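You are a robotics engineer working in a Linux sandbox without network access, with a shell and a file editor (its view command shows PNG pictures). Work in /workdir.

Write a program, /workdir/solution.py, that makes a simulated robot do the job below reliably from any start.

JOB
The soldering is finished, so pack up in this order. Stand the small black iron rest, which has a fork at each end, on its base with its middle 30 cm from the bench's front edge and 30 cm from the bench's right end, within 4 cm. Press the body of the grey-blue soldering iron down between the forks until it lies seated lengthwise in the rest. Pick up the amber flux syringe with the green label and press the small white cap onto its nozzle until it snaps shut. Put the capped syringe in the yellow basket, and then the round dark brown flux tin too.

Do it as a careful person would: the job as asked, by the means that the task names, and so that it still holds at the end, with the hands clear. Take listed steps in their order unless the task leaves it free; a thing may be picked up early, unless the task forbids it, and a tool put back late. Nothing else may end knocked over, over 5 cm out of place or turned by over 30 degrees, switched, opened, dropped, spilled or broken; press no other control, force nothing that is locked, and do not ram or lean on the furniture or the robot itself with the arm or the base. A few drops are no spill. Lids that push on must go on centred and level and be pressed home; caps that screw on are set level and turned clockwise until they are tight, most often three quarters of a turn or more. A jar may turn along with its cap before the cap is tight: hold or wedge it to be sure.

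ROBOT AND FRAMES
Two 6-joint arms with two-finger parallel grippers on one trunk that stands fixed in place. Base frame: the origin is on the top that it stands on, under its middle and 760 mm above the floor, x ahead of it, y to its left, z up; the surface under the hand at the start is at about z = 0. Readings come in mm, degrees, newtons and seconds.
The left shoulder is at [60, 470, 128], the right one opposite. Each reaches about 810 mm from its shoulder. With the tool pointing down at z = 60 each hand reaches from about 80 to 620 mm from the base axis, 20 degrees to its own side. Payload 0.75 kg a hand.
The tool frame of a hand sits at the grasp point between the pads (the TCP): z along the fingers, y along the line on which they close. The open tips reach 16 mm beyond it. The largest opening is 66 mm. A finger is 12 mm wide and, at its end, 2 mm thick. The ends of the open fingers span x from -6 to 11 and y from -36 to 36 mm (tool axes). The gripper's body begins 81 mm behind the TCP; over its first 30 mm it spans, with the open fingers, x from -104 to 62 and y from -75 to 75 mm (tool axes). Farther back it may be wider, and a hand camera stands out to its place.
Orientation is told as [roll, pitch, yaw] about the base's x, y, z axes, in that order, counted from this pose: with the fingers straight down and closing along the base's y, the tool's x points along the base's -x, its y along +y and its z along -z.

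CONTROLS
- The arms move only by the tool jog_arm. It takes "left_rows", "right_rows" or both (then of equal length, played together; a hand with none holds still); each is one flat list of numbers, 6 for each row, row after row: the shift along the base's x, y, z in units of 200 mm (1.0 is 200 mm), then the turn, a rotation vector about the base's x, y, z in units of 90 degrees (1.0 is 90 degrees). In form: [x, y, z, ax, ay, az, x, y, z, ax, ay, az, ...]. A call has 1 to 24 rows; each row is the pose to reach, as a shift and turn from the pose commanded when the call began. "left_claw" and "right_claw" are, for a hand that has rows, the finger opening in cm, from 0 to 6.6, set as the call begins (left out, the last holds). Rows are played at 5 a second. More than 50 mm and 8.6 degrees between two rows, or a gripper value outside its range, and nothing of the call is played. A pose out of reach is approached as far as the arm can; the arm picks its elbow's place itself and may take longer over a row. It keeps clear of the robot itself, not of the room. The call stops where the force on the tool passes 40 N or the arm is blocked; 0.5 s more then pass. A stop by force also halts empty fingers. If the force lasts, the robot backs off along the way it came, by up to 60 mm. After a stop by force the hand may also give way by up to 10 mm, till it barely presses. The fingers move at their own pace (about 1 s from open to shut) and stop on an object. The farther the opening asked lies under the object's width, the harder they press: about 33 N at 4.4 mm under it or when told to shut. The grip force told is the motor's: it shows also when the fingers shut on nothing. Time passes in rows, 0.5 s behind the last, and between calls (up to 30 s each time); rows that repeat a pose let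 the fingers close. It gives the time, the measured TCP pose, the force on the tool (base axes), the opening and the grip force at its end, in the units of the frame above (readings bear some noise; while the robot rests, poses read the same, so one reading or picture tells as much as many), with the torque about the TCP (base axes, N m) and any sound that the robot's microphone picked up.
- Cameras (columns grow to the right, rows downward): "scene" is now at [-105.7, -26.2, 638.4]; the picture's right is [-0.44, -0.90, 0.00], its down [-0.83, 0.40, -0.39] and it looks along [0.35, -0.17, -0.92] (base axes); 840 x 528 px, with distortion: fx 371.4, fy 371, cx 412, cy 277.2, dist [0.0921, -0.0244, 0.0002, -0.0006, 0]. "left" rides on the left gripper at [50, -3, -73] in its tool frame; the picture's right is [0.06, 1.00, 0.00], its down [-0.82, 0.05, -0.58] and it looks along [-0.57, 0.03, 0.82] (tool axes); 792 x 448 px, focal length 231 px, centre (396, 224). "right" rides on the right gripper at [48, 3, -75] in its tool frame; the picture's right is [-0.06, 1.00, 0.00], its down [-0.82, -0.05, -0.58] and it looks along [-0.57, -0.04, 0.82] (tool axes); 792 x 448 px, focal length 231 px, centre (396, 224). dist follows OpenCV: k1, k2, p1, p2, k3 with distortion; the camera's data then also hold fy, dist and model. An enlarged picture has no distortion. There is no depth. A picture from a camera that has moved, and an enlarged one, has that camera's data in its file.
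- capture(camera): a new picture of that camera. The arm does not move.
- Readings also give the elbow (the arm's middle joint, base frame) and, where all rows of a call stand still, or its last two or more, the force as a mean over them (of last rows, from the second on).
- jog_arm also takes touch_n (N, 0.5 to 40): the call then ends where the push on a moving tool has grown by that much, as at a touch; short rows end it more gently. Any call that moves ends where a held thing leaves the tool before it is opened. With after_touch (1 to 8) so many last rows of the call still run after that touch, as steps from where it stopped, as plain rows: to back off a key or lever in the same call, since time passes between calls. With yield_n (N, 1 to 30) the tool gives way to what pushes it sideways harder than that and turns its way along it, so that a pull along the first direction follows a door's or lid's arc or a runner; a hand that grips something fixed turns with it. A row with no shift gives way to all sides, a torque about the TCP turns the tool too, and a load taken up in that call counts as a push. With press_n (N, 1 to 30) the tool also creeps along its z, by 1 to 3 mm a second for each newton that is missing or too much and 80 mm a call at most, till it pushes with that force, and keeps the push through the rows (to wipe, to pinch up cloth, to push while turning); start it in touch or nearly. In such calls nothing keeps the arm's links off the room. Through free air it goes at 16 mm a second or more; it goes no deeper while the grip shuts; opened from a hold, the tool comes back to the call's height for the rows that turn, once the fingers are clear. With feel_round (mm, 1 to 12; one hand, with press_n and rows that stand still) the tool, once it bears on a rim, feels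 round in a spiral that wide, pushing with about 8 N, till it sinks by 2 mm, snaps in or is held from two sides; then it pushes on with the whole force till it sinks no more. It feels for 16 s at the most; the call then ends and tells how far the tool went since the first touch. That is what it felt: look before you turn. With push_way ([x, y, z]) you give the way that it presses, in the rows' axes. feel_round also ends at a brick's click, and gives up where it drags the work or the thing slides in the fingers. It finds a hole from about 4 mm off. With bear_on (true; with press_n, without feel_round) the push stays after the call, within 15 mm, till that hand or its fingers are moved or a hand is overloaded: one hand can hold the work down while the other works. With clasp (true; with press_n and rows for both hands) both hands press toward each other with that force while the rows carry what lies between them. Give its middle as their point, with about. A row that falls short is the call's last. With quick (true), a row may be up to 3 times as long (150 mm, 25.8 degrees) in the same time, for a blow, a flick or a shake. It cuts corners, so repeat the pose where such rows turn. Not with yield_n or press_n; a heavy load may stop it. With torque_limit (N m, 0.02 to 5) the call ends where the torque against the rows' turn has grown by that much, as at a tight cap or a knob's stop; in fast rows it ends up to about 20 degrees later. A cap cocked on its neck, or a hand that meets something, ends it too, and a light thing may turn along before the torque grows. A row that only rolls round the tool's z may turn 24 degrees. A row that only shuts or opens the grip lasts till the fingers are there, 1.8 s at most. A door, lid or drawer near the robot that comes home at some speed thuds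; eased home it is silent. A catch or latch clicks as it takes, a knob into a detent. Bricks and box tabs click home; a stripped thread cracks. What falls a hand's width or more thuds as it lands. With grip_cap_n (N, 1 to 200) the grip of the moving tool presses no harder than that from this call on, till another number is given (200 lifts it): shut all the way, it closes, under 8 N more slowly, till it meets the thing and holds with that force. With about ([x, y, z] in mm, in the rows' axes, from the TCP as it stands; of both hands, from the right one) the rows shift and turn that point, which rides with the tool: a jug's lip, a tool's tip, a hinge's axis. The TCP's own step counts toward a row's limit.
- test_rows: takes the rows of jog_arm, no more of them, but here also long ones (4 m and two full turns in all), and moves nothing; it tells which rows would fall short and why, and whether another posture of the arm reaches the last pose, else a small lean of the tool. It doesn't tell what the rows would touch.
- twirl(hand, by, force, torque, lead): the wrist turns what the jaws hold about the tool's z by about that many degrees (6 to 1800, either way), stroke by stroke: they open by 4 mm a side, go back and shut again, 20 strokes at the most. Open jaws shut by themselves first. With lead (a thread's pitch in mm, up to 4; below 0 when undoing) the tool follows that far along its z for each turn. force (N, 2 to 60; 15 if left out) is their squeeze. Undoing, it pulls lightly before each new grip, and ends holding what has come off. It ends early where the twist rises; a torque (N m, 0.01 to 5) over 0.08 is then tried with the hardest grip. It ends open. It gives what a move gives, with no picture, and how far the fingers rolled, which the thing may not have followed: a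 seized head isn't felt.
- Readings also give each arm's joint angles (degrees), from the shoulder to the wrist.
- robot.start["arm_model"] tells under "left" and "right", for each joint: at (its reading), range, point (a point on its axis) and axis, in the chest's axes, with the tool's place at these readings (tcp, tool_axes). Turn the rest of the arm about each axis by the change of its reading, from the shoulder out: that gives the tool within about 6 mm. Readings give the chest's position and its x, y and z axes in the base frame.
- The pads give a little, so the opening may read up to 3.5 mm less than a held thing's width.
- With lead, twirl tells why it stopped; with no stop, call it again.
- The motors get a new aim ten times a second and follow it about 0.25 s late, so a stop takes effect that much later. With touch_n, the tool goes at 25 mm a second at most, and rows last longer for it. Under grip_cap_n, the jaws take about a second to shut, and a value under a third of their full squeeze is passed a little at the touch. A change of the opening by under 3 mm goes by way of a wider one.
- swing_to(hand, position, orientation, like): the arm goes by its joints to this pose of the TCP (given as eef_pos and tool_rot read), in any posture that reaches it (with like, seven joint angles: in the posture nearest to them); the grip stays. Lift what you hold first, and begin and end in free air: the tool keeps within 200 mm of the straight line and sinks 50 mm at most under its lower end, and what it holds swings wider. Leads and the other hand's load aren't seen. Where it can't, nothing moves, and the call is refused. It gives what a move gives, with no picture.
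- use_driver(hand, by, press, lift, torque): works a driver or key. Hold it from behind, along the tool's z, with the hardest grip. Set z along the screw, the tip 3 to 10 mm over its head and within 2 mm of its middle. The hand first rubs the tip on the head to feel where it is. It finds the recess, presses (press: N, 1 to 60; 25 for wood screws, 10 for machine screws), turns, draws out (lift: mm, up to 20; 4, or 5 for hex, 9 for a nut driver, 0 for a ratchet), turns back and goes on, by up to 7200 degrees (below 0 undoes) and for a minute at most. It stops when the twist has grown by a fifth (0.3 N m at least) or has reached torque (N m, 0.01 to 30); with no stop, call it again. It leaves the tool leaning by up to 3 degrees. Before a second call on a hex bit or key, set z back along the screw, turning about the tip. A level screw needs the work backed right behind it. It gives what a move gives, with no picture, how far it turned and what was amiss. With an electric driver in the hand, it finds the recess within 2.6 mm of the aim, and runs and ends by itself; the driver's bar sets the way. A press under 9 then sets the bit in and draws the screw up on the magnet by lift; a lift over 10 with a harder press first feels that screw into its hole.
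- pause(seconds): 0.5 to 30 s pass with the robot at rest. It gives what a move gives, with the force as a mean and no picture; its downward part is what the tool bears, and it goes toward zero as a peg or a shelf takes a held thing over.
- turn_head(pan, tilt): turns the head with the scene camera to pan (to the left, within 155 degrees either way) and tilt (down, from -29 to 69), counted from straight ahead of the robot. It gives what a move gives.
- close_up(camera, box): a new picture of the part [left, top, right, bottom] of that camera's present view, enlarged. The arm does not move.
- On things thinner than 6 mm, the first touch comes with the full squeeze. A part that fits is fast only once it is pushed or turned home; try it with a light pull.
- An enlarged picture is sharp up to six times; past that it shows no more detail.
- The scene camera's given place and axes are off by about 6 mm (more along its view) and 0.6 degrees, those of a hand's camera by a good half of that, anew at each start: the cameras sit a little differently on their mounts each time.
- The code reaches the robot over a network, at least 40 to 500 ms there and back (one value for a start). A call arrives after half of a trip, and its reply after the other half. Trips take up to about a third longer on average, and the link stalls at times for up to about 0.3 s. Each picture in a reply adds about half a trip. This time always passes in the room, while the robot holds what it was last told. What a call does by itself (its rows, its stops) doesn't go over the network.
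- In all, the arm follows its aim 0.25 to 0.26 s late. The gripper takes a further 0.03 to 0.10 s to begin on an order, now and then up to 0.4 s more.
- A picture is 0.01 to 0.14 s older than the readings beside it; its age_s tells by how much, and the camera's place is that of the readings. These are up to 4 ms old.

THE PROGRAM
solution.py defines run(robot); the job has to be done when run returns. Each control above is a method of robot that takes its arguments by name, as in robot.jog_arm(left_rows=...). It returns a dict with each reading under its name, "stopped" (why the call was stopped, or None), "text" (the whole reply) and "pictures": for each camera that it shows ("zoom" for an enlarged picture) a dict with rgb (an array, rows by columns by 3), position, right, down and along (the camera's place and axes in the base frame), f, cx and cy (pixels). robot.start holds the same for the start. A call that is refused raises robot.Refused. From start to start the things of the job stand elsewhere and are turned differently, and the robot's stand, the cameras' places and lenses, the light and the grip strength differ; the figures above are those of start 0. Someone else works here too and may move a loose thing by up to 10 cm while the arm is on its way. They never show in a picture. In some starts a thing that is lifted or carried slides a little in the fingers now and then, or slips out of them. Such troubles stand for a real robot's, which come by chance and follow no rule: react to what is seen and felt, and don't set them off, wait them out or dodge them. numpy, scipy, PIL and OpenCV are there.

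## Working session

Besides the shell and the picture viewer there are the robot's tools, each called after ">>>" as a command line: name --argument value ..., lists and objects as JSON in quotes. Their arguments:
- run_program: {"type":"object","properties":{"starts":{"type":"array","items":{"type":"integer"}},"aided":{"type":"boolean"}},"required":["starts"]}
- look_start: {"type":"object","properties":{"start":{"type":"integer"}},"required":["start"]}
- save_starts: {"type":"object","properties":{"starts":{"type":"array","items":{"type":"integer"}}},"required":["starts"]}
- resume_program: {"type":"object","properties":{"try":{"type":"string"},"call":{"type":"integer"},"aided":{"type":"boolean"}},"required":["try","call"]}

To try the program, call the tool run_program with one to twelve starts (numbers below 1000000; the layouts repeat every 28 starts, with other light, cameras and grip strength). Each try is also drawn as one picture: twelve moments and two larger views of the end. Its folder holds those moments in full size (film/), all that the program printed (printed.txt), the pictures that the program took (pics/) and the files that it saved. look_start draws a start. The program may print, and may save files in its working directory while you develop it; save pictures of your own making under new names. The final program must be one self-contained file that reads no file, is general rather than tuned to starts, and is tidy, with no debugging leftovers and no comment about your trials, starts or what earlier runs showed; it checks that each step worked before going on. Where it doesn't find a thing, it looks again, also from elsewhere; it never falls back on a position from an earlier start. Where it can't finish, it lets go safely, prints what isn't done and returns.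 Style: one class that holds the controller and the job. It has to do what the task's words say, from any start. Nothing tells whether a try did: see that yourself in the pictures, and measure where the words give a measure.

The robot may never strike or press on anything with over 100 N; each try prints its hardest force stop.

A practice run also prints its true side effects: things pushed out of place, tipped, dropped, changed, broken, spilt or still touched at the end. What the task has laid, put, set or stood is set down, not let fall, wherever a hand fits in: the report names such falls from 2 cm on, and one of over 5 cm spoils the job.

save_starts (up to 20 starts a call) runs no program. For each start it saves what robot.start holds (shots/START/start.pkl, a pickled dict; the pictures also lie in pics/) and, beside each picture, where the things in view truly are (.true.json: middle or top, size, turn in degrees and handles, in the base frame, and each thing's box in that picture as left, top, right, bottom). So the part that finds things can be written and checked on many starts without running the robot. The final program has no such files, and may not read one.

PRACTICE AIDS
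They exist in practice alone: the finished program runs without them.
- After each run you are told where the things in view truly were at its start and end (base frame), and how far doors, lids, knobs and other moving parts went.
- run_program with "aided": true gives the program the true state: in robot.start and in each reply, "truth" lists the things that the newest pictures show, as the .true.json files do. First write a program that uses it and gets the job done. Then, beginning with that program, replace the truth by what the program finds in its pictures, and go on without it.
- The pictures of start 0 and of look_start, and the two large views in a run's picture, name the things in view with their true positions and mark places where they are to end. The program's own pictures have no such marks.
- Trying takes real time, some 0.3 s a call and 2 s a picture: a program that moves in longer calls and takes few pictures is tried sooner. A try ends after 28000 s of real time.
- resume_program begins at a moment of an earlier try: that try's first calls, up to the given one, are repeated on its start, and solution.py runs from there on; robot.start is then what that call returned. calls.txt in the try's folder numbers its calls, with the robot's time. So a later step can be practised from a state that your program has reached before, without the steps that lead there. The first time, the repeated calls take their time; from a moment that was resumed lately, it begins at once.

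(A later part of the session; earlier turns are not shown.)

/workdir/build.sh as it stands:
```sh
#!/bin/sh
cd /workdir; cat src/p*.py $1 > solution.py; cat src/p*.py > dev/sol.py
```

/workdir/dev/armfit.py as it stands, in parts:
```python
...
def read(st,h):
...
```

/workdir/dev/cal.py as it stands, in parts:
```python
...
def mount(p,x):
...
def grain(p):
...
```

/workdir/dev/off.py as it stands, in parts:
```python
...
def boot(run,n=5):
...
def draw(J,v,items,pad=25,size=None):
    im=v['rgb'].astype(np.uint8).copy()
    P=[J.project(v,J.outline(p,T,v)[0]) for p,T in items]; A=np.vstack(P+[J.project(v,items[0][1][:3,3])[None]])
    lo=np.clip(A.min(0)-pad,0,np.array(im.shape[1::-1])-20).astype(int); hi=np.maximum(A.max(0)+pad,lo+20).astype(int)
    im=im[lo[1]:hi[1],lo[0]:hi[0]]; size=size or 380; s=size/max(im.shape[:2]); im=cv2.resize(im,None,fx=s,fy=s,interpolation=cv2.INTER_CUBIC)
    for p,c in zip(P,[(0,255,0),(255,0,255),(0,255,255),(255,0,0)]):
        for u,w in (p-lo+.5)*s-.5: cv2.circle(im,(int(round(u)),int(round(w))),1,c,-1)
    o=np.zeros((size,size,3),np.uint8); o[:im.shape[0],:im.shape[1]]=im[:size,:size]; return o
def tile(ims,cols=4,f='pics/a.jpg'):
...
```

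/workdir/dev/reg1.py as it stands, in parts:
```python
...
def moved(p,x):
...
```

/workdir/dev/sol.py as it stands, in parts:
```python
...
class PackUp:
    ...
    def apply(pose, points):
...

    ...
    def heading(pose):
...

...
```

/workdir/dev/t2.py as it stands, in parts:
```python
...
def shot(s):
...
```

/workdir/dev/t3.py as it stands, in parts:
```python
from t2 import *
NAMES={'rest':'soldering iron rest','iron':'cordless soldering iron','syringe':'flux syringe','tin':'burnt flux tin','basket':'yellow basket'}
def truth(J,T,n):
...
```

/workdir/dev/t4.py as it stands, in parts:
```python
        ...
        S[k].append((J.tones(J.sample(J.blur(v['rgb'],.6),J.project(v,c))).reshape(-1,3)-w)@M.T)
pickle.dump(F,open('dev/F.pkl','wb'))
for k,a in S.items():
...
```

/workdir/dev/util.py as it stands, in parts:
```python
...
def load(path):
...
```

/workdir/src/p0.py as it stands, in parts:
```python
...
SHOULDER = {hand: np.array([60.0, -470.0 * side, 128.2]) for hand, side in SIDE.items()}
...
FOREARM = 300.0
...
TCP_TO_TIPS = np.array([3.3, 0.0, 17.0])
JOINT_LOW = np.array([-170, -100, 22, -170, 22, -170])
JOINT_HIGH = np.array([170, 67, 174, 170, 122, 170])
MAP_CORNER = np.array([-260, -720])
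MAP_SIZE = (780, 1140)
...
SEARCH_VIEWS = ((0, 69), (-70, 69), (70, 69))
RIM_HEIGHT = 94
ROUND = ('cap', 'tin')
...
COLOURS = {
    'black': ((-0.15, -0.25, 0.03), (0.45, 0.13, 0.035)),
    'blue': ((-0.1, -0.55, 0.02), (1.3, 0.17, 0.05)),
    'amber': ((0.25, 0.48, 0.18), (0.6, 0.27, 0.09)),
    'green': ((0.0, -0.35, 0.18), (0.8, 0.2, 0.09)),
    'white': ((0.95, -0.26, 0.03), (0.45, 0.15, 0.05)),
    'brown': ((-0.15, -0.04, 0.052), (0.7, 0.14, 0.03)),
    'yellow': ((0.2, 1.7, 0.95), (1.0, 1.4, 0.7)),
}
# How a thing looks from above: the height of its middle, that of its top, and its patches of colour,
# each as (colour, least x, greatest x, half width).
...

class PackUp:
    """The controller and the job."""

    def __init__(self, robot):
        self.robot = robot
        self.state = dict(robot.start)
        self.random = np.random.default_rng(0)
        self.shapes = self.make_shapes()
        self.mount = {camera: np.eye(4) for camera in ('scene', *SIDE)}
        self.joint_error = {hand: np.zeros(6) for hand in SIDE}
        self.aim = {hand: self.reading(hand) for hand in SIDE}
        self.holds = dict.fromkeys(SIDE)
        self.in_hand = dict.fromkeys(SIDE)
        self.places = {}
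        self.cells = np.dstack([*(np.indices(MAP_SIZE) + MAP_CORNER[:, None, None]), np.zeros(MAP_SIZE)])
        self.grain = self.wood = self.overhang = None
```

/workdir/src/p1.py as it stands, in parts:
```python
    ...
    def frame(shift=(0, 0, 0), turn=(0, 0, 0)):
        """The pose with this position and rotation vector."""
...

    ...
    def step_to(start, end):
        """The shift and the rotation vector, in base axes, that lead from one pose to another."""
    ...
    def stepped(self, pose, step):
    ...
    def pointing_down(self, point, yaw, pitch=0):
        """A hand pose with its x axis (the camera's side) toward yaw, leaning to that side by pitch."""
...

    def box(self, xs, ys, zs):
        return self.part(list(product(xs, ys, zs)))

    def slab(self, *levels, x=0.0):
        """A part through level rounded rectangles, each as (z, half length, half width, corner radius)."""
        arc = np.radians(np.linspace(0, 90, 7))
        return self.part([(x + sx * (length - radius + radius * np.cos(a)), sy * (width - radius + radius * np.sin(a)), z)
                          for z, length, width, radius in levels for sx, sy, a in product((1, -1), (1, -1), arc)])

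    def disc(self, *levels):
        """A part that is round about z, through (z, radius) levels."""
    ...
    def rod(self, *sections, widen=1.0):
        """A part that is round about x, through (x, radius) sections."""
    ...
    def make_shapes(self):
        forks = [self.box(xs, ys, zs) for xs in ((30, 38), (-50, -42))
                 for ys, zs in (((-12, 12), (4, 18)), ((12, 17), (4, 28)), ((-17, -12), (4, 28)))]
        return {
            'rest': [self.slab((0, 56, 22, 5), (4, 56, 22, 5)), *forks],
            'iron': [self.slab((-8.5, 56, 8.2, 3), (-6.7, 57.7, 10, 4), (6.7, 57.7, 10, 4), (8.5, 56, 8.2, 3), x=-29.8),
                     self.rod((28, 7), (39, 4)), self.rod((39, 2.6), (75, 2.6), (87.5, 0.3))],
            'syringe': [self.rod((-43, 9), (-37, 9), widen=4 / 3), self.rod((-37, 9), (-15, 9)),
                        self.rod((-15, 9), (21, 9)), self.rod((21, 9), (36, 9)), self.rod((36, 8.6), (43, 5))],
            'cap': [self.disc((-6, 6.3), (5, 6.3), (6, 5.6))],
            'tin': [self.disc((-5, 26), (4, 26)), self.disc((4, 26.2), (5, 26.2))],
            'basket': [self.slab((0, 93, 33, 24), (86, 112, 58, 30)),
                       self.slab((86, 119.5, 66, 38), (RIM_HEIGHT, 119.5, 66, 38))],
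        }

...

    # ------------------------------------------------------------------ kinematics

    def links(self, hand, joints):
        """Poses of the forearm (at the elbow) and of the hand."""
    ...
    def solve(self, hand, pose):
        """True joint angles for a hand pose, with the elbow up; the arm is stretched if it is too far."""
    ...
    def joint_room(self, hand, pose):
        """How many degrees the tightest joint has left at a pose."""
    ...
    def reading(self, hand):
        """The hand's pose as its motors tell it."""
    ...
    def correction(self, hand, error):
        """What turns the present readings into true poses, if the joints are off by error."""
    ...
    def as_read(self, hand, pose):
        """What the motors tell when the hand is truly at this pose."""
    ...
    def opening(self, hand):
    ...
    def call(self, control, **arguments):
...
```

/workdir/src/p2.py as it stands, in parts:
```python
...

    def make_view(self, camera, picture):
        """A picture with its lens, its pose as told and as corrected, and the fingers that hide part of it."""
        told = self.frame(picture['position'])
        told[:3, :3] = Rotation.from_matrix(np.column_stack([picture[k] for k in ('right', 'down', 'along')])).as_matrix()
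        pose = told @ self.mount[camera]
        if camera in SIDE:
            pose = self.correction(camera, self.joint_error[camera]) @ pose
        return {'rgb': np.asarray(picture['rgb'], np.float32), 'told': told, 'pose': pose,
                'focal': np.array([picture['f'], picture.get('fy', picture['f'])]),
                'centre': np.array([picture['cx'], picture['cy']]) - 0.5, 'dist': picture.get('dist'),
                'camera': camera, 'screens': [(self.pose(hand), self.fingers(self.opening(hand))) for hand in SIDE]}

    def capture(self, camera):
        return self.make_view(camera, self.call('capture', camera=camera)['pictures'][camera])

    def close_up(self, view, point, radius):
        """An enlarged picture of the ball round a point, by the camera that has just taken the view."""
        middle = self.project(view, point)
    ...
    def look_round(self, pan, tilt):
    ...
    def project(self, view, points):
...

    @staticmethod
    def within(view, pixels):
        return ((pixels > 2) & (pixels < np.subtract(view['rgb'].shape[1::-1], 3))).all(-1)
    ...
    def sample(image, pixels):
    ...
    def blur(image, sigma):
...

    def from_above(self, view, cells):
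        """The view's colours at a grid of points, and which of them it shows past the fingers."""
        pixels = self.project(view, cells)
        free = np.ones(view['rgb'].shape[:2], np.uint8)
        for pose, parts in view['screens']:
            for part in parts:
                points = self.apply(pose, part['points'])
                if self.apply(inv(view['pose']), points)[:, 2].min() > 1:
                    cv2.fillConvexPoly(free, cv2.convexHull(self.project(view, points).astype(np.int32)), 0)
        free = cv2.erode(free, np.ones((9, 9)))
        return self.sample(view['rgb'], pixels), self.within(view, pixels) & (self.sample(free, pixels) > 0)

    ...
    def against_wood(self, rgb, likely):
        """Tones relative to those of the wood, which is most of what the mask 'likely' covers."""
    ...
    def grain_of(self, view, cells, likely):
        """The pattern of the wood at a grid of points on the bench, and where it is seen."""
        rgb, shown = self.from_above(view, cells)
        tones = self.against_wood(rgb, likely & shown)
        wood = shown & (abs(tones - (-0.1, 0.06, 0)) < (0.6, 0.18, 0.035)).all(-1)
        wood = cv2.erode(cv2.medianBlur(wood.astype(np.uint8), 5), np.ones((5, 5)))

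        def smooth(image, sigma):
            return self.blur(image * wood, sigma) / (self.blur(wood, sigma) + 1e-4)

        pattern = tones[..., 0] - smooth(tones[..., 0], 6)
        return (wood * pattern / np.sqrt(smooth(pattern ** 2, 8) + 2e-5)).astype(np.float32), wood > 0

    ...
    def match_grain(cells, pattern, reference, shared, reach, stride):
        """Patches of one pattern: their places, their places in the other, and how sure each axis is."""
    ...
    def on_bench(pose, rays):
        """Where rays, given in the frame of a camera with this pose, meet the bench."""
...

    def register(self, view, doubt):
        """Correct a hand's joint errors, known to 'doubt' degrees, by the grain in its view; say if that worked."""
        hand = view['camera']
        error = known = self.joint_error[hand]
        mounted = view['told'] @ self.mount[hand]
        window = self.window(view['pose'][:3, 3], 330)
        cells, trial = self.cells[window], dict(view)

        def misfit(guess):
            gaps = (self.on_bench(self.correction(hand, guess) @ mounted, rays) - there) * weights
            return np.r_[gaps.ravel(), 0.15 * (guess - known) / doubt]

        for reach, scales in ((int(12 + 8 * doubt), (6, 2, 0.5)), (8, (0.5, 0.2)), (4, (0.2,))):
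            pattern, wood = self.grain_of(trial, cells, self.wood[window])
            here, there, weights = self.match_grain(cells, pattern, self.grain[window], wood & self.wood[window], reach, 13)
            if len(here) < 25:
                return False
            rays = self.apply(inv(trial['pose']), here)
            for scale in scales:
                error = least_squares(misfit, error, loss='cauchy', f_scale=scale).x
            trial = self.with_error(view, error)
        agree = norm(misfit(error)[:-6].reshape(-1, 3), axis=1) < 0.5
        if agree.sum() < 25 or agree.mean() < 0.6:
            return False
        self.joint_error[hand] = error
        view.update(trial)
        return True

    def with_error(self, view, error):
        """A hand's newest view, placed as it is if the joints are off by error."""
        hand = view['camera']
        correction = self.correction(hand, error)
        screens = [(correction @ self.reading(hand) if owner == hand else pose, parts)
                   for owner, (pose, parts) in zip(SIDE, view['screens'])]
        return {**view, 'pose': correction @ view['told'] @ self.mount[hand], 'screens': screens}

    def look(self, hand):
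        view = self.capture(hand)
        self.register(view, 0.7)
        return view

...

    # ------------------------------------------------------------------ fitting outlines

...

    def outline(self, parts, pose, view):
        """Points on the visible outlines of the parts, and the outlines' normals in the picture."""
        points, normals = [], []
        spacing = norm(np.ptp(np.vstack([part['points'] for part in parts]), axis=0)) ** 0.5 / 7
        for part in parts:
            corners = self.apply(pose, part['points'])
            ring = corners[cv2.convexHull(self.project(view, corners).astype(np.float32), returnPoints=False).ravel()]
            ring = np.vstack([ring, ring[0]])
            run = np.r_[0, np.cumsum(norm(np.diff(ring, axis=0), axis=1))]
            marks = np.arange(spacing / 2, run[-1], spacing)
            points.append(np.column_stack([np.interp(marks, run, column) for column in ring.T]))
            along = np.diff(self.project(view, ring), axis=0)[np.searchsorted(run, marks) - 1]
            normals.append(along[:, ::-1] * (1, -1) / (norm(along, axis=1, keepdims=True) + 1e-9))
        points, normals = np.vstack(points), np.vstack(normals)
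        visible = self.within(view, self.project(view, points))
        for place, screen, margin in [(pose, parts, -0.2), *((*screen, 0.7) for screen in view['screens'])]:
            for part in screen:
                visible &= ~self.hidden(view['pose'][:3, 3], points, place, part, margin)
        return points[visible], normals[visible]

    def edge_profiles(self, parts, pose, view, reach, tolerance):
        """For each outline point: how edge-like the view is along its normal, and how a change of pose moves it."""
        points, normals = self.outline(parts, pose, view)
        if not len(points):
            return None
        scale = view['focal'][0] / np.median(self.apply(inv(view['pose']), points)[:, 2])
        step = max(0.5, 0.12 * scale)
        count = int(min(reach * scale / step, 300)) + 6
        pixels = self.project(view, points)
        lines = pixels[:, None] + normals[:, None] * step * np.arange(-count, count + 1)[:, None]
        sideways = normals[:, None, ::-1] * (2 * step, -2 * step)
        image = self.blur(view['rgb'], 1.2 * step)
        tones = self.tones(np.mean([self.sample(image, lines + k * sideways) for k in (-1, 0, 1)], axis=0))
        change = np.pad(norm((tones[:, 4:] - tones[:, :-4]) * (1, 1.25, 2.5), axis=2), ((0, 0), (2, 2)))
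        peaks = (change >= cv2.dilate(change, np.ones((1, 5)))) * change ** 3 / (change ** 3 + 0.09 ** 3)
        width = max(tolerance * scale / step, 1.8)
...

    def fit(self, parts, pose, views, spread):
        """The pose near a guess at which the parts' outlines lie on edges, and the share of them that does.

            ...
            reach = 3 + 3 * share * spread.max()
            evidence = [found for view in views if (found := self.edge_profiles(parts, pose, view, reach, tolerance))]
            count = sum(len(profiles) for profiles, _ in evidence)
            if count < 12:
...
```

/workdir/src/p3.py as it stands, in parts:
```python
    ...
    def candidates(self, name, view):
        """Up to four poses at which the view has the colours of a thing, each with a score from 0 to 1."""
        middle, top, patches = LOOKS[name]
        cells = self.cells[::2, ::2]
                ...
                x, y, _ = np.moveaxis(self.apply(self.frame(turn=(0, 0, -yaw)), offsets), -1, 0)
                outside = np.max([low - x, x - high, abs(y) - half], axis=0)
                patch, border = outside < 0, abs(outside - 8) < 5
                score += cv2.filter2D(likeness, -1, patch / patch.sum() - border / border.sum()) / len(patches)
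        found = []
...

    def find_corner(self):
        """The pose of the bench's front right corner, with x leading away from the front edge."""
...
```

```bash
cd /workdir; python - <<'E'
p=open('src/p0.py').read()
a=p.index('# How a thing looks'); b=p.index('class PackUp')
p=p[:a]+'''# How a thing looks from above: the heights of its origin and of its top, the radius of its corners,
# and its patches of colour, each as (colour, least x, greatest x, half width).
LOOKS = {
    'basket': (0, RIM_HEIGHT, 38, [('yellow', -119, 119, 66)]),
    'syringe': (9, 10, 0, [('amber', -36, -15, 9), ('green', -15, 21, 9), ('amber', 21, 36, 9), ('white', 36, 43, 6)]),
    'rest': (0, 8, 5, [('black', -56, 56, 23)]),
    'iron': (8.5, 11, 4, [('blue', -88, 28, 11)]),
    'tin': (5, 7, 27, [('brown', -27, 27, 27)]),
    'cap': (6, 7, 7, [('white', -7, 7, 7)]),
}


'''+p[b:]
p=p.replace("'yellow': ((0.2, 1.7, 0.95), (1.0, 1.4, 0.7))","'yellow': ((0.2, 1.6, 0.9), (1.2, 1.6, 0.75))")
open('src/p0.py','w').write(p)
p=open('src/p3.py').read()
p=p.replace("middle, top, patches = LOOKS","middle, top, radius, patches = LOOKS")
p=p.replace('''                outside = np.max([low - x, x - high, abs(y) - half], axis=0)
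                patch, border = outside < 0, abs(outside - 8) < 5
''','''                outside = norm((np.array([low - x, x - high, abs(y) - half]) + radius).clip(0), axis=0) - radius
                patch, border = abs(outside + 7) <= 7, abs(outside - 8) < 5
''')
open('src/p3.py','w').write(p)
E
./build.sh
cat > dev/t5.py <<'E'
from t3 import *
from multiprocessing import Pool
F=pickle.load(open('dev/F.pkl','rb'))
def one(s):
    cv2.setNumThreads(1)
    J,v,T=shot(s); res={}
    c=J.find_corner(); b=np.array(T['flux syringe']['centre'][:2])-(121,-166)
    for n in LOOKS:
        C=[(p,sc) for p,sc in J.candidates(n,v) if J.apply(inv(c),p[:3,3])[:2].min()>0]; P=truth(J,T,n)
        if P is None: continue
        good=[(sc,norm(p[:2,3]-F[s,n][0][:2,3]),(J.heading(p)-J.heading(P)+90)%180-90,J.fit(J.shapes[n],p,[v],(4,4,0,0,0,4))[1]) for p,sc in C if norm(p[:2,3]-P[:2,3])<(75 if n=='iron' else 35)]
        bad=[(sc,*(p[:2,3]-b),J.fit(J.shapes[n],p,[v],(4,4,0,0,0,4))[1]) for p,sc in C if norm(p[:2,3]-P[:2,3])>=(75 if n=='iron' else 35) and sc>.4]
        res[n]=((good[0] if good else (0,0,0,0)),bad)
    return res
R=Pool(2).map(one,range(0,40))
for n in LOOKS:
    a=np.array([r[n][0] for r in R if n in r]); print(n,'true',np.sort(a[:,0])[[0,1,2,20,-1]],'dist',np.sort(a[:,1])[[20,-3,-2,-1]],'q',np.sort(a[:,3])[[0,1,2,20,-1]])
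    B=sorted([b for r in R if n in r for b in r[n][1]],reverse=True); seen=[]
    for b in B:
        if all(norm(np.subtract(b[1:3],o))>40 for o in seen):
            seen.append(b[1:3]); print('    false',np.array(b),'maxq',max(x[3] for x in B if norm(np.subtract(b[1:3],x[1:3]))<=40).__round__(2))
E
time OMP_NUM_THREADS=1 python dev/t5.py
```

```text
basket true [0.36 0.37 0.38 0.44 0.5 ] dist [ 2.76 11.89 12.26 14.18] q [0.5  0.51 0.52 0.62 0.69]
syringe true [0.7  0.7  0.7  0.74 0.78] dist [ 1.48 11.11 11.72 28.75] q [0.66 0.71 0.72 0.8  0.84]
rest true [0.63 0.63 0.64 0.68 0.71] dist [3.89 6.37 7.16 7.25] q [0.52 0.52 0.53 0.67 0.81]
    false [  0.52 334.    46.     0.37] maxq 0.49
    false [  0.52 152.   378.     0.28] maxq 0.28
    false [   0.51   28.   -404.      0.33] maxq 0.33
    false [  0.51  40.   382.     0.29] maxq 0.37
    false [   0.49  122.   -374.      0.27] maxq 0.36
    false [   0.49  160.   -358.      0.3 ] maxq 0.3
    false [  0.48 338.    92.     0.35] maxq 0.49
    false [   0.48  -12.   -432.      0.18] maxq 0.18
    false [  0.48 456.   322.     0.32] maxq 0.32
    false [   0.47  114.   -424.      0.25] maxq 0.36
    false [   0.46   64.   -344.      0.3 ] maxq 0.38
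    false [   0.46   64.   -386.      0.27] maxq 0.38
    false [  0.42 246.    68.     0.3 ] maxq 0.3
iron true [0.71 0.71 0.73 0.76 0.87] dist [56.12 59.71 59.76 59.77] q [0.37 0.4  0.42 0.66 0.86]
    false [   0.68  140.   -300.      0.39] maxq 0.39
    false [   0.68  -12.   -248.      0.46] maxq 0.51
    false [   0.63  100.   -304.      0.58] maxq 0.58
    false [   0.6    14.   -170.      0.46] maxq 0.46
    false [   0.59   44.   -304.      0.4 ] maxq 0.42
    false [   0.58   66.   -218.      0.38] maxq 0.38
    false [   0.54   78.   -342.      0.52] maxq 0.52
    false [  0.44 494.   -26.     0.59] maxq 0.69
    false [  0.43 448.   -22.     0.59] maxq 0.69
    false [  0.43 -56.    48.     0.31] maxq 0.31
    false [ 0.42 22.   58.    0.28] maxq 0.28
    false [  0.41 468.   -86.     0.5 ] maxq 0.5
tin true [0.47 0.48 0.54 0.71 0.8 ] dist [2.18 5.04 5.13 5.15] q [0.65 0.66 0.68 0.73 0.8 ]
cap true [0.65 0.68 0.69 0.75 0.82] dist [ 0.98 12.69 14.44 14.63] q [0.71 0.73 0.75 0.83 0.92]
    false [   0.75  114.   -134.      0.79] maxq 0.91
    false [  0.73 466.   288.     0.58] maxq 0.74
    false [  0.7  514.   406.     0.64] maxq 0.78
    false [  0.7  566.   284.     0.49] maxq 0.62
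    false [  0.67 434.   260.     0.57] maxq 0.74
    false [  0.65 346.   -78.     0.34] maxq 0.48
    false [  0.63 538.   508.     0.73] maxq 0.73
    false [  0.63 348.     2.     0.5 ] maxq 0.5
    false [   0.62  350.   -176.      0.45] maxq 0.49
    false [  0.61 246.   268.     0.38] maxq 0.44
    false [ 0.6  -6.   50.    0.55] maxq 0.55
    false [  0.59 -40.    -8.     0.52] maxq 0.52
    false [  0.59 518.   264.     0.5 ] maxq 0.5
    false [  0.59 392.   240.     0.39] maxq 0.59
    false [  0.57 238.   336.     0.52] maxq 0.52
    false [   0.56  362.   -494.      0.39] maxq 0.39
real	1m45.694s
user	3m26.612s
sys	0m2.155s
```

```bash
cd /workdir; python - <<'E'
p=open('src/p0.py').read()
a=p.index('# How a thing looks')
p=p[:a]+'''# How a thing looks from above: the heights of its origin and of its top, the radius of its corners, the
# least score of a match, and its patches of colour, each as (colour, least x, greatest x, half width).
LOOKS = {
    'basket': (0, RIM_HEIGHT, 38, 0.25, [('yellow', -119, 119, 66)]),
    'syringe': (9, 10, 0, 0.4, [('amber', -36, -15, 9), ('green', -15, 21, 9), ('amber', 21, 36, 9), ('white', 36, 43, 6)]),
    'rest': (0, 8, 5, 0.5, [('black', -56, 56, 23)]),
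    'iron': (8.5, 11, 4, 0.5, [('blue', -58, 58, 11)]),
    'tin': (5, 7, 27, 0.33, [('brown', -27, 27, 27)]),
    'cap': (6, 7, 7, 0.5, [('white', -7, 7, 7)]),
}
WIDTH = {'rest': 44, 'iron': 20, 'syringe': 18, 'cap': 13, 'tin': 53}

HOVER = 45
SAFE_GAP = 15


class PackUp:
    """The controller and the job."""

    def __init__(self, robot):
        self.robot = robot
        self.state = dict(robot.start)
        self.random = np.random.default_rng(0)
        self.shapes = self.make_shapes()
        self.mount = {camera: np.eye(4) for camera in ('scene', *SIDE)}
        self.joint_error = {hand: np.zeros(6) for hand in SIDE}
        self.loads = {hand: {} for hand in SIDE}
        self.places = {'robot': np.eye(4)}
        self.cells = np.dstack([*(np.indices(MAP_SIZE) + MAP_CORNER[:, None, None]), np.zeros(MAP_SIZE)])
        self.clutter = np.empty((0, 3))
        self.grain = self.wood = self.corner = None
'''
open('src/p0.py','w').write(p)

p=open('src/p1.py').read()
p=p.replace('''            'iron': [self.slab((-8.5, 56, 8.2, 3), (-6.7, 57.7, 10, 4), (6.7, 57.7, 10, 4), (8.5, 56, 8.2, 3), x=-29.8),
                     self.rod((28, 7), (39, 4)), self.rod((39, 2.6), (75, 2.6), (87.5, 0.3))],
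''','''            'iron': [self.slab((-8.5, 56, 8.2, 3), (-6.7, 57.7, 10, 4), (6.7, 57.7, 10, 4), (8.5, 56, 8.2, 3)),
                     self.rod((57.8, 7), (69, 4)), self.rod((69, 2.6), (105, 2.6), (117.3, 0.3))],
''')
p=p.replace("def slab(self, *levels, x=0.0):","def slab(self, *levels):").replace("[(x + sx * (length","[(sx * (length")
p=p.replace('''    def box(self, xs''','''    def moved(self, pose, parts):
        return [self.part(self.apply(pose, part['points'])) for part in parts]

    def box(self, xs''')
p=p.replace('''        return {
            'rest\'''','''        mast = [self.disc((0, 50), (65, 50)), self.disc((65, 35), (100, 35)),
                *self.moved(self.frame((0, 0, 80), (0, -17.4, 0)), [self.disc((0, 22), (480, 22))])]
        base = [self.disc((0, 102), (20, 102)), self.disc((20, 72), (79, 72)), self.disc((79, 56), (145, 56)),
                self.box((-198, -60), (-50, 50), (0, 70))]
        return {
            'robot': mast + [part for x, y, _ in SHOULDER.values() for part in self.moved(self.frame((x, y, 0)), base)],
            'forearm': [self.box((-22, 22), (-38, 38), (0, FOREARM + 20))],
            'wrist': [self.box((-25, 19), (-75, 75), (-130, -92)), self.box((19, 60), (-14, 14), (-128, -88)),
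                      self.box((-108, -25), (-24, 24), (-175, -113)), self.box((-45, 35), (-40, 40), (-217, -120))],
            'rest\'''')
p=p.replace('''
    # ------------------------------------------------------------------ kinematics
''','''
    def scenery(self, *skip):
        """The pose and the parts of everything known, but for the things and hands to skip."""
        items = [(pose, self.shapes[name]) for name, pose in self.places.items() if name not in skip]
        for hand in (hand for hand in SIDE if hand not in skip):
            items.append((self.pose(hand), self.fingers(self.opening(hand))))
            items += [(self.pose(hand) @ pose, self.shapes[name]) for name, pose in self.loads[hand].items() if name not in skip]
        return items

    def skin(self, part):
        """Points spread over a part's surface, about 4 mm apart."""
        corners = part['points'][part['faces']]
        areas = norm(np.cross(corners[:, 1] - corners[:, 0], corners[:, 2] - corners[:, 0]), axis=1) / 2
        faces = self.random.choice(corners, int(areas.sum() / 16), p=areas / areas.sum())
        return np.vstack([part['points'], np.einsum('ij,ijk->ik', self.random.dirichlet((1, 1, 1), len(faces)), faces)])

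    @staticmethod
    def outside(part, points):
        """How far each point lies outside a part."""
        return (points @ part['planes'][:, :3].T + part['planes'][:, 3]).max(-1)

    def gap(self, pose, parts, points):
        """The least distance between the parts and the points, counted up to 30 mm."""
        points, least = self.apply(inv(pose), points), 30
        for part in parts:
            near = points
            for axis, (low, high) in enumerate(zip(part['points'].min(0) - least, part['points'].max(0) + least)):
                near = near[(near[:, axis] > low) & (near[:, axis] < high)]
            least = self.outside(part, near).min(initial=least)
        return least

    # ------------------------------------------------------------------ kinematics
''')
open('src/p1.py','w').write(p)

p=open('src/p2.py').read()
a=p.index('    def make_view'); b=p.index('    def capture')
p=p[:a]+'''    def make_view(self, camera, picture):
        """A picture with its lens and with its camera's pose, as told and as corrected."""
        told = self.frame(picture['position'])
        told[:3, :3] = Rotation.from_matrix(np.column_stack([picture[k] for k in ('right', 'down', 'along')])).as_matrix()
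        return self.corrected({'camera': camera, 'rgb': np.asarray(picture['rgb'], np.float32), 'told': told,
                               'focal': np.array([picture['f'], picture.get('fy', picture['f'])]),
                               'centre': np.array([picture['cx'], picture['cy']]) - 0.5, 'dist': picture.get('dist')})

    def corrected(self, view):
        """Bring the pose of a camera's newest view up to date with the calibration."""
        camera = view['camera']
        view['pose'] = view['told'] @ self.mount[camera]
        if camera in SIDE:
            view['pose'] = self.correction(camera, self.joint_error[camera]) @ view['pose']
        return view

'''+p[b:]
a=p.index('    def from_above'); b=p.index('    @staticmethod\n    def window')
p=p[:a]+'''    def from_above(self, view, cells, screens=()):
        """The view's colours at a grid of points, and which of them it shows beside the screening things."""
        pixels = self.project(view, cells)
        free = np.ones(view['rgb'].shape[:2], np.uint8)
        for pose, parts in screens:
            for part in parts:
                points = self.apply(pose, part['points'])
                if self.apply(inv(view['pose']), points)[:, 2].min() > 1:
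                    cv2.fillConvexPoly(free, cv2.convexHull(self.project(view, points).astype(np.int32)), 0)
        free = cv2.erode(free, np.ones((9, 9)))
        return self.sample(view['rgb'], pixels), self.within(view, pixels) & (self.sample(free, pixels) > 0)

'''+p[b:]
p=p.replace('''        rgb, shown = self.from_above(view, cells)
        tones = self.against_wood(rgb, likely & shown)
        wood''','''        rgb, shown = self.from_above(view, cells, self.scenery())
        tones = self.against_wood(rgb, likely & shown)
        wood''')
a=p.index('    def register'); b=p.index('    # ------------------------------------------------------------------ fitting')
p=p[:a]+'''    def register(self, view, doubt):
        """Correct a hand's joint errors, known to 'doubt' degrees, by the grain in its view; say if that worked."""
        hand = view['camera']
        known, mounted = self.joint_error[hand], view['told'] @ self.mount[hand]
        window = self.window(view['pose'][:3, 3], 330)
        cells, agree = self.cells[window], []

        def misfit(error):
            gaps = (self.on_bench(self.correction(hand, error) @ mounted, rays) - there) * weights
            return np.r_[gaps.ravel(), 0.15 * (error - known) / doubt]

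        for reach, scales in ((int(12 + 8 * doubt), (6, 2, 0.5)), (8, (0.5, 0.2)), (4, (0.2,))):
            pattern, wood = self.grain_of(self.corrected(view), cells, self.wood[window])
            here, there, weights = self.match_grain(cells, pattern, self.grain[window], wood & self.wood[window], reach, 13)
            rays = self.apply(inv(view['pose']), here)
            for scale in scales:
                self.joint_error[hand] = least_squares(misfit, self.joint_error[hand], loss='cauchy', f_scale=scale).x
            agree = norm(misfit(self.joint_error[hand])[:-6].reshape(-1, 3), axis=1) < 0.5
        worked = sum(agree) >= max(25, 0.6 * len(agree))
        if not worked:
            self.joint_error[hand] = known
        self.corrected(view)
        return worked

    def look(self, hand):
        view = self.capture(hand)
        self.register(view, 0.7)
        return view

    def calibrate_hand(self, view):
        """Find a hand camera's mount from the fingers in its view, then the joint errors; say if that worked."""
        hand = view['camera']
        told = self.reading(hand)
        fingers = self.fingers(self.opening(hand))
        seen, quality = told, 0
        for spread in ((5, 5, 7, 0, 0, 0), (2, 2, 2, 0.2, 0.2, 0.2)):
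            seen, quality = self.fit(fingers[:2], seen, [{**view, 'pose': view['told']}], spread, [(seen, fingers[2:])])
        if quality < 0.6:
            return False
        self.mount[hand] = inv(view['told']) @ told @ inv(seen) @ view['told']
        return self.register(view, 3)

'''+p[b:]
p=p.replace("def outline(self, parts, pose, view):","def outline(self, parts, pose, view, screens):").replace("for screen in view['screens'])]","for screen in screens)]")
p=p.replace("def edge_profiles(self, parts, pose, view, reach, tolerance):","def edge_profiles(self, points, normals, pose, view, reach, tolerance):")
p=p.replace('''        points, normals = self.outline(parts, pose, view)
        if not len(points):
            return None
''','')
p=p.replace("def fit(self, parts, pose, views, spread):","def fit(self, parts, pose, views, spread, screens):")
p=p.replace('''            evidence = [found for view in views if (found := self.edge_profiles(parts, pose, view, reach, tolerance))]
''','''            outlines = [self.outline(parts, pose, view, screens) for view in views]
            evidence = [self.edge_profiles(points, normals, pose, view, reach, tolerance)
                        for view, (points, normals) in zip(views, outlines) if len(points)]
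''')
open('src/p2.py','w').write(p)
E
cat > src/p3.py <<'E'

    # ------------------------------------------------------------------ finding things

    def likeness(self, view, height, colour):
        """How much every second cell of the map, raised to a height, has a colour: from 0 to 1."""
        rgb, shown = self.from_above(view, self.cells[::2, ::2] + (0, 0, height))
        usual, tolerance = COLOURS[colour]
        off = (self.against_wood(rgb, self.wood[::2, ::2] & shown) - usual) / tolerance
        return (shown / (1 + np.square(np.square(off)).sum(-1))).astype(np.float32)

    def candidates(self, name, view):
        """Up to five poses on the bench at which the view has the colours of a thing, each with a score."""
        middle, top, radius, least, patches = LOOKS[name]
        cells = self.cells[::2, ::2]
        reach = int(max(np.hypot(high, half) for _, _, high, half in patches) / 2) + 8
        offsets = 2.0 * np.moveaxis(np.mgrid[-reach:reach + 1, -reach:reach + 1, :1], 0, -1)[:, :, 0]
        yaws = np.arange(0, 360, 360 if name in ROUND else 7.5)
        scores = np.zeros((len(yaws), *cells.shape[:2]), np.float32)
        for colour, low, high, half in patches:
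            likeness = self.likeness(view, top, colour)
            for score, yaw in zip(scores, yaws):
                x, y, _ = np.moveaxis(self.apply(self.frame(turn=(0, 0, -yaw)), offsets), -1, 0)
                beyond = norm((np.array([low - x, x - high, abs(y) - half]) + radius).clip(0), axis=0) - radius
                patch, border = abs(beyond + 7) <= 7, abs(beyond - 8) < 5
                score += cv2.filter2D(likeness, -1, patch / patch.sum() - border / border.sum()) / len(patches)
        scores *= (self.apply(inv(self.corner), cells)[..., :2] > 0).all(-1)
        if name == 'cap':
            scores *= self.blur(self.wood[::2, ::2], 12) > 0.25
        found = []
        for _ in range(5):
            turn, i, j = np.unravel_index(scores.argmax(), scores.shape)
            if scores[turn, i, j] > least:
                found.append((self.frame(cells[i, j] + (0, 0, middle), (0, 0, yaws[turn])), scores[turn, i, j]))
            scores[:, norm(cells - cells[i, j], axis=-1) < 1.5 * reach] = 0
        return found

    def measure(self, name, pose, views, doubt):
        """Fit a thing that lies on the bench, its place known to 'doubt' mm."""
        spread = (doubt, doubt, 0, 0, 0, 0 if name in ROUND else doubt)
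        return self.fit(self.shapes[name], pose, views, spread, self.scenery(name))

    def enlarge(self, view, name, pose):
        size = max(norm(part['points'], axis=1).max() for part in self.shapes[name])
        return self.close_up(view, pose[:3, 3], size + 10)

    def find(self, name):
        """Search for a thing with the head camera, from several sides if need be; say if it is found."""
        self.places.pop(name, None)
        for head in SEARCH_VIEWS:
            view = self.look_round(*head)
            fits = [(*self.measure(name, pose @ self.frame(turn=(0, 0, flip)), [view], 4), score)
                    for pose, score in self.candidates(name, view) for flip in (0, 180)
                    if all(self.gap(place, parts, pose[None, :3, 3]) > 2 for place, parts in self.scenery())]
            for pose, quality, _ in sorted(fits, key=lambda found: -found[1] - found[2])[:1]:
                detail = self.enlarge(view, name, pose)
                pose, quality = max((self.measure(name, pose @ self.frame(turn=(0, 0, flip)), [detail], 3) for flip in (0, 180)),
                                    key=lambda found: found[1])
                if quality > 0.45:
                    self.places[name] = pose
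                    return True
        return False

    def find_corner(self):
        """The pose of the bench's front right corner, with x leading away from the front edge."""
        wood = self.cells[cv2.morphologyEx(self.wood.astype(np.uint8), cv2.MORPH_OPEN, np.ones((15, 15))) > 0]
        marks, yaws = np.arange(-900, 900, 3), np.arange(-20, 20.1, 0.5)

        def profile(yaw):
            return np.histogram(wood @ self.frame(turn=(0, 0, yaw))[:3, 0], marks)[0] / 3

        rises = np.array([counts[2:] - counts[:-2] for counts in map(profile, yaws)])
        turn, front = np.unravel_index(rises.argmax(), rises.shape)
        end = np.argmax(profile(yaws[turn] + 90) > 60)
        return self.frame(turn=(0, 0, yaws[turn])) @ self.frame((marks[front + 1], marks[end] - 2, 0))
E
cat > src/p4.py <<'E'

    # ------------------------------------------------------------------ planning

    def obstacles(self, hand, *skip):
        """Points on everything that a hand has to keep clear of."""
        items = self.scenery(hand, *skip) + [(self.pose(other), self.shapes['wrist']) for other in SIDE if other not in (hand, *skip)]
        return np.vstack([self.clutter, *(self.apply(pose, self.skin(part)) for pose, parts in items for part in parts)])

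    def hand_shape(self, opening, loads):
        held = [part for name, pose in loads.items() for part in self.moved(pose, self.shapes[name])]
        return [*self.fingers(opening), *self.shapes['wrist'], *held]

    def clearance(self, hand, pose, parts, obstacles):
        """The room that the forearm and the hand, made of these parts, have at a pose."""
        forearm = self.links(hand, self.solve(hand, pose))[0]
        over_bench = min(self.apply(pose, part['points'])[:, 2].min() for part in self.shapes['wrist'])
        return min(over_bench, self.gap(pose, parts, obstacles), self.gap(forearm, self.shapes['forearm'], obstacles))

    def ease(self, hand, poses, parts, obstacles):
        """From 0 to 1, how much room the joints and the hand have at all these poses; below 0 if they have none."""
        ease = min(1, *(self.joint_room(hand, pose) / 12 for pose in poses))
        for pose in poses:
            if ease > 0:
                ease = min(ease, self.clearance(hand, pose, parts, obstacles) / SAFE_GAP)
        return ease

    def arc(self, hand, start, end):
        """Poses close together on the way from one set of joint angles to another."""
        poses = [self.links(hand, joints)[1] for joints in np.linspace(start, end, 11)]
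        steps = np.array([self.step_to(*pair) for pair in zip(poses, poses[1:])])
        count = int(10 * max(norm(steps[:, :3], axis=1).max() / 28, norm(steps[:, 3:], axis=1).max() / 7)) + 1
        return [self.links(hand, joints)[1] for joints in np.linspace(start, end, count + 1)[1:]]

    def route(self, hand, end, parts):
        """The lowest clear way to a pose, as legs: up and inward, across, and down."""
        start, obstacles = self.pose(hand), self.obstacles(hand)
        needed = min(SAFE_GAP, *(self.clearance(hand, pose, parts, obstacles) - 1 for pose in (start, end)))
        routes = []
        for lift, pull in sorted(product(range(0, 201, 25), (0, 50, 100, 160)), key=sum):
            stations = [self.solve(hand, start), self.solve(hand, end)]
            for pose in (start, end) if lift or pull else ():
                inward = (SHOULDER[hand] - pose[:3, 3])[:2]
                rise = max(0, min(start[2, 3], end[2, 3]) + lift - pose[2, 3])
                joints = self.solve(hand, self.frame((*inward * pull / norm(inward), rise)) @ pose)
                stations.insert(-1, np.clip(joints, JOINT_LOW + self.joint_error[hand], JOINT_HIGH + self.joint_error[hand]))
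            legs = [self.arc(hand, *pair) for pair in zip(stations, stations[1:]) if not np.allclose(*pair, atol=0.05)]
            room = min((self.clearance(hand, pose, parts, obstacles) for leg in legs for pose in leg), default=needed)
            if room >= needed:
                return legs
            routes.append((room, legs))
        return max(routes, key=lambda route: route[0])[1]

    # ------------------------------------------------------------------ moving

    def jog(self, hand, steps, **options):
        """Play steps of the TCP and wait for the arm; give the reason if it was stopped."""
        rows = np.array([*steps, steps[-1], steps[-1]]) / (200, 200, 200, 90, 90, 90)
        return self.call('jog_arm', **{f'{hand}_rows': rows.ravel().tolist()}, **options)['stopped']

    def follow(self, hand, poses, **options):
        """Move through poses that lie close together; give the reason if the arm was stopped."""
        to_tcp = self.frame(-TCP_TO_TIPS)
        start = self.as_read(hand, self.pose(hand)) @ to_tcp
        for first in range(0, len(poses), 21):
            aims = [self.as_read(hand, pose) @ to_tcp for pose in poses[first:first + 21]]
            stopped = self.jog(hand, [self.step_to(start, aim) for aim in aims], **options)
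            if stopped:
                return stopped
            start = aims[-1]
        return None

    def slide(self, hand, end, stride=12, **options):
        """Move straight to a pose; give the reason if the arm was stopped."""
        start = self.pose(hand)
        step = self.step_to(start, end)
        count = int(max(norm(step[:3]) / stride, norm(step[3:]) / 6)) + 1
        return self.follow(hand, [self.stepped(start, step * (k + 1) / count) for k in range(count)], **options)

    def settle(self, hand, pose, tolerance=1.0):
        """Move straight to a pose, and make up for what the soft joints leave undone."""
        for _ in range(5):
            error = self.step_to(self.pose(hand), pose)
            if norm(error[:3]) < tolerance and norm(error[3:]) < 2 * tolerance:
                return
            stopped = self.slide(hand, pose)
            self.require(not stopped, f'the {hand} arm was stopped: {stopped}')
            self.require(norm(self.step_to(self.pose(hand), pose)[:3]) < 12, f'the {hand} hand is held up')

    def travel(self, hand, pose):
        for leg in self.route(hand, pose, self.hand_shape(self.opening(hand), self.loads[hand])):
            stopped = self.follow(hand, leg)
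            self.require(not stopped, f'the {hand} arm was stopped: {stopped}')

    def set_claw(self, hand, opening, **options):
        self.jog(hand, np.zeros((2, 6)), **{f'{hand}_claw': min(opening, 66) / 10}, **options)

    def park(self, hand):
        """Take a hand to its own side, out of the way of the other and of the head camera."""
        self.travel(hand, self.pointing_down(SHOULDER[hand] + (170, 110 * SIDE[hand], 50), 180 + 33 * SIDE[hand]))

    @staticmethod
    def require(condition, trouble):
        if not condition:
            raise RuntimeError(trouble)
E
./build.sh
python - <<'E'
p=open('/workdir/dev/off.py').read()
p=p.replace("J.outline(p,T,v)[0]","J.outline(p,T,v,v.get('screens',[]))[0]")
open('/workdir/dev/off.py','w').write(p)
E
cat > dev/t6.py <<'E'
from off import *
ims=[]
for run in ['runs/007_start45']:
    J,R=boot(run)
    print(J.apply(J.find_corner(),(300,300,0)))
    S=[r for r in R if r['cam']=='scene' and not r['zoom']][1:6]
    for r in (S[4],S[0]):
        v=view(J,r); ims.append(draw(J,v,[(J.shapes['robot'],np.eye(4))],size=900)[:600])
    t=time.time(); o=J.obstacles('right'); print(len(o),time.time()-t)
    P=J.hand_shape(30,{}); t=time.time()
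    for i in range(20): J.clearance('right',J.pose('right'),P,o)
    print((time.time()-t)/20)
tile(ims,2)
E
python dev/t6.py
```

```text
[ 138. -323.    0.]
45927 0.007366657257080078
0.0020002007484436037
```

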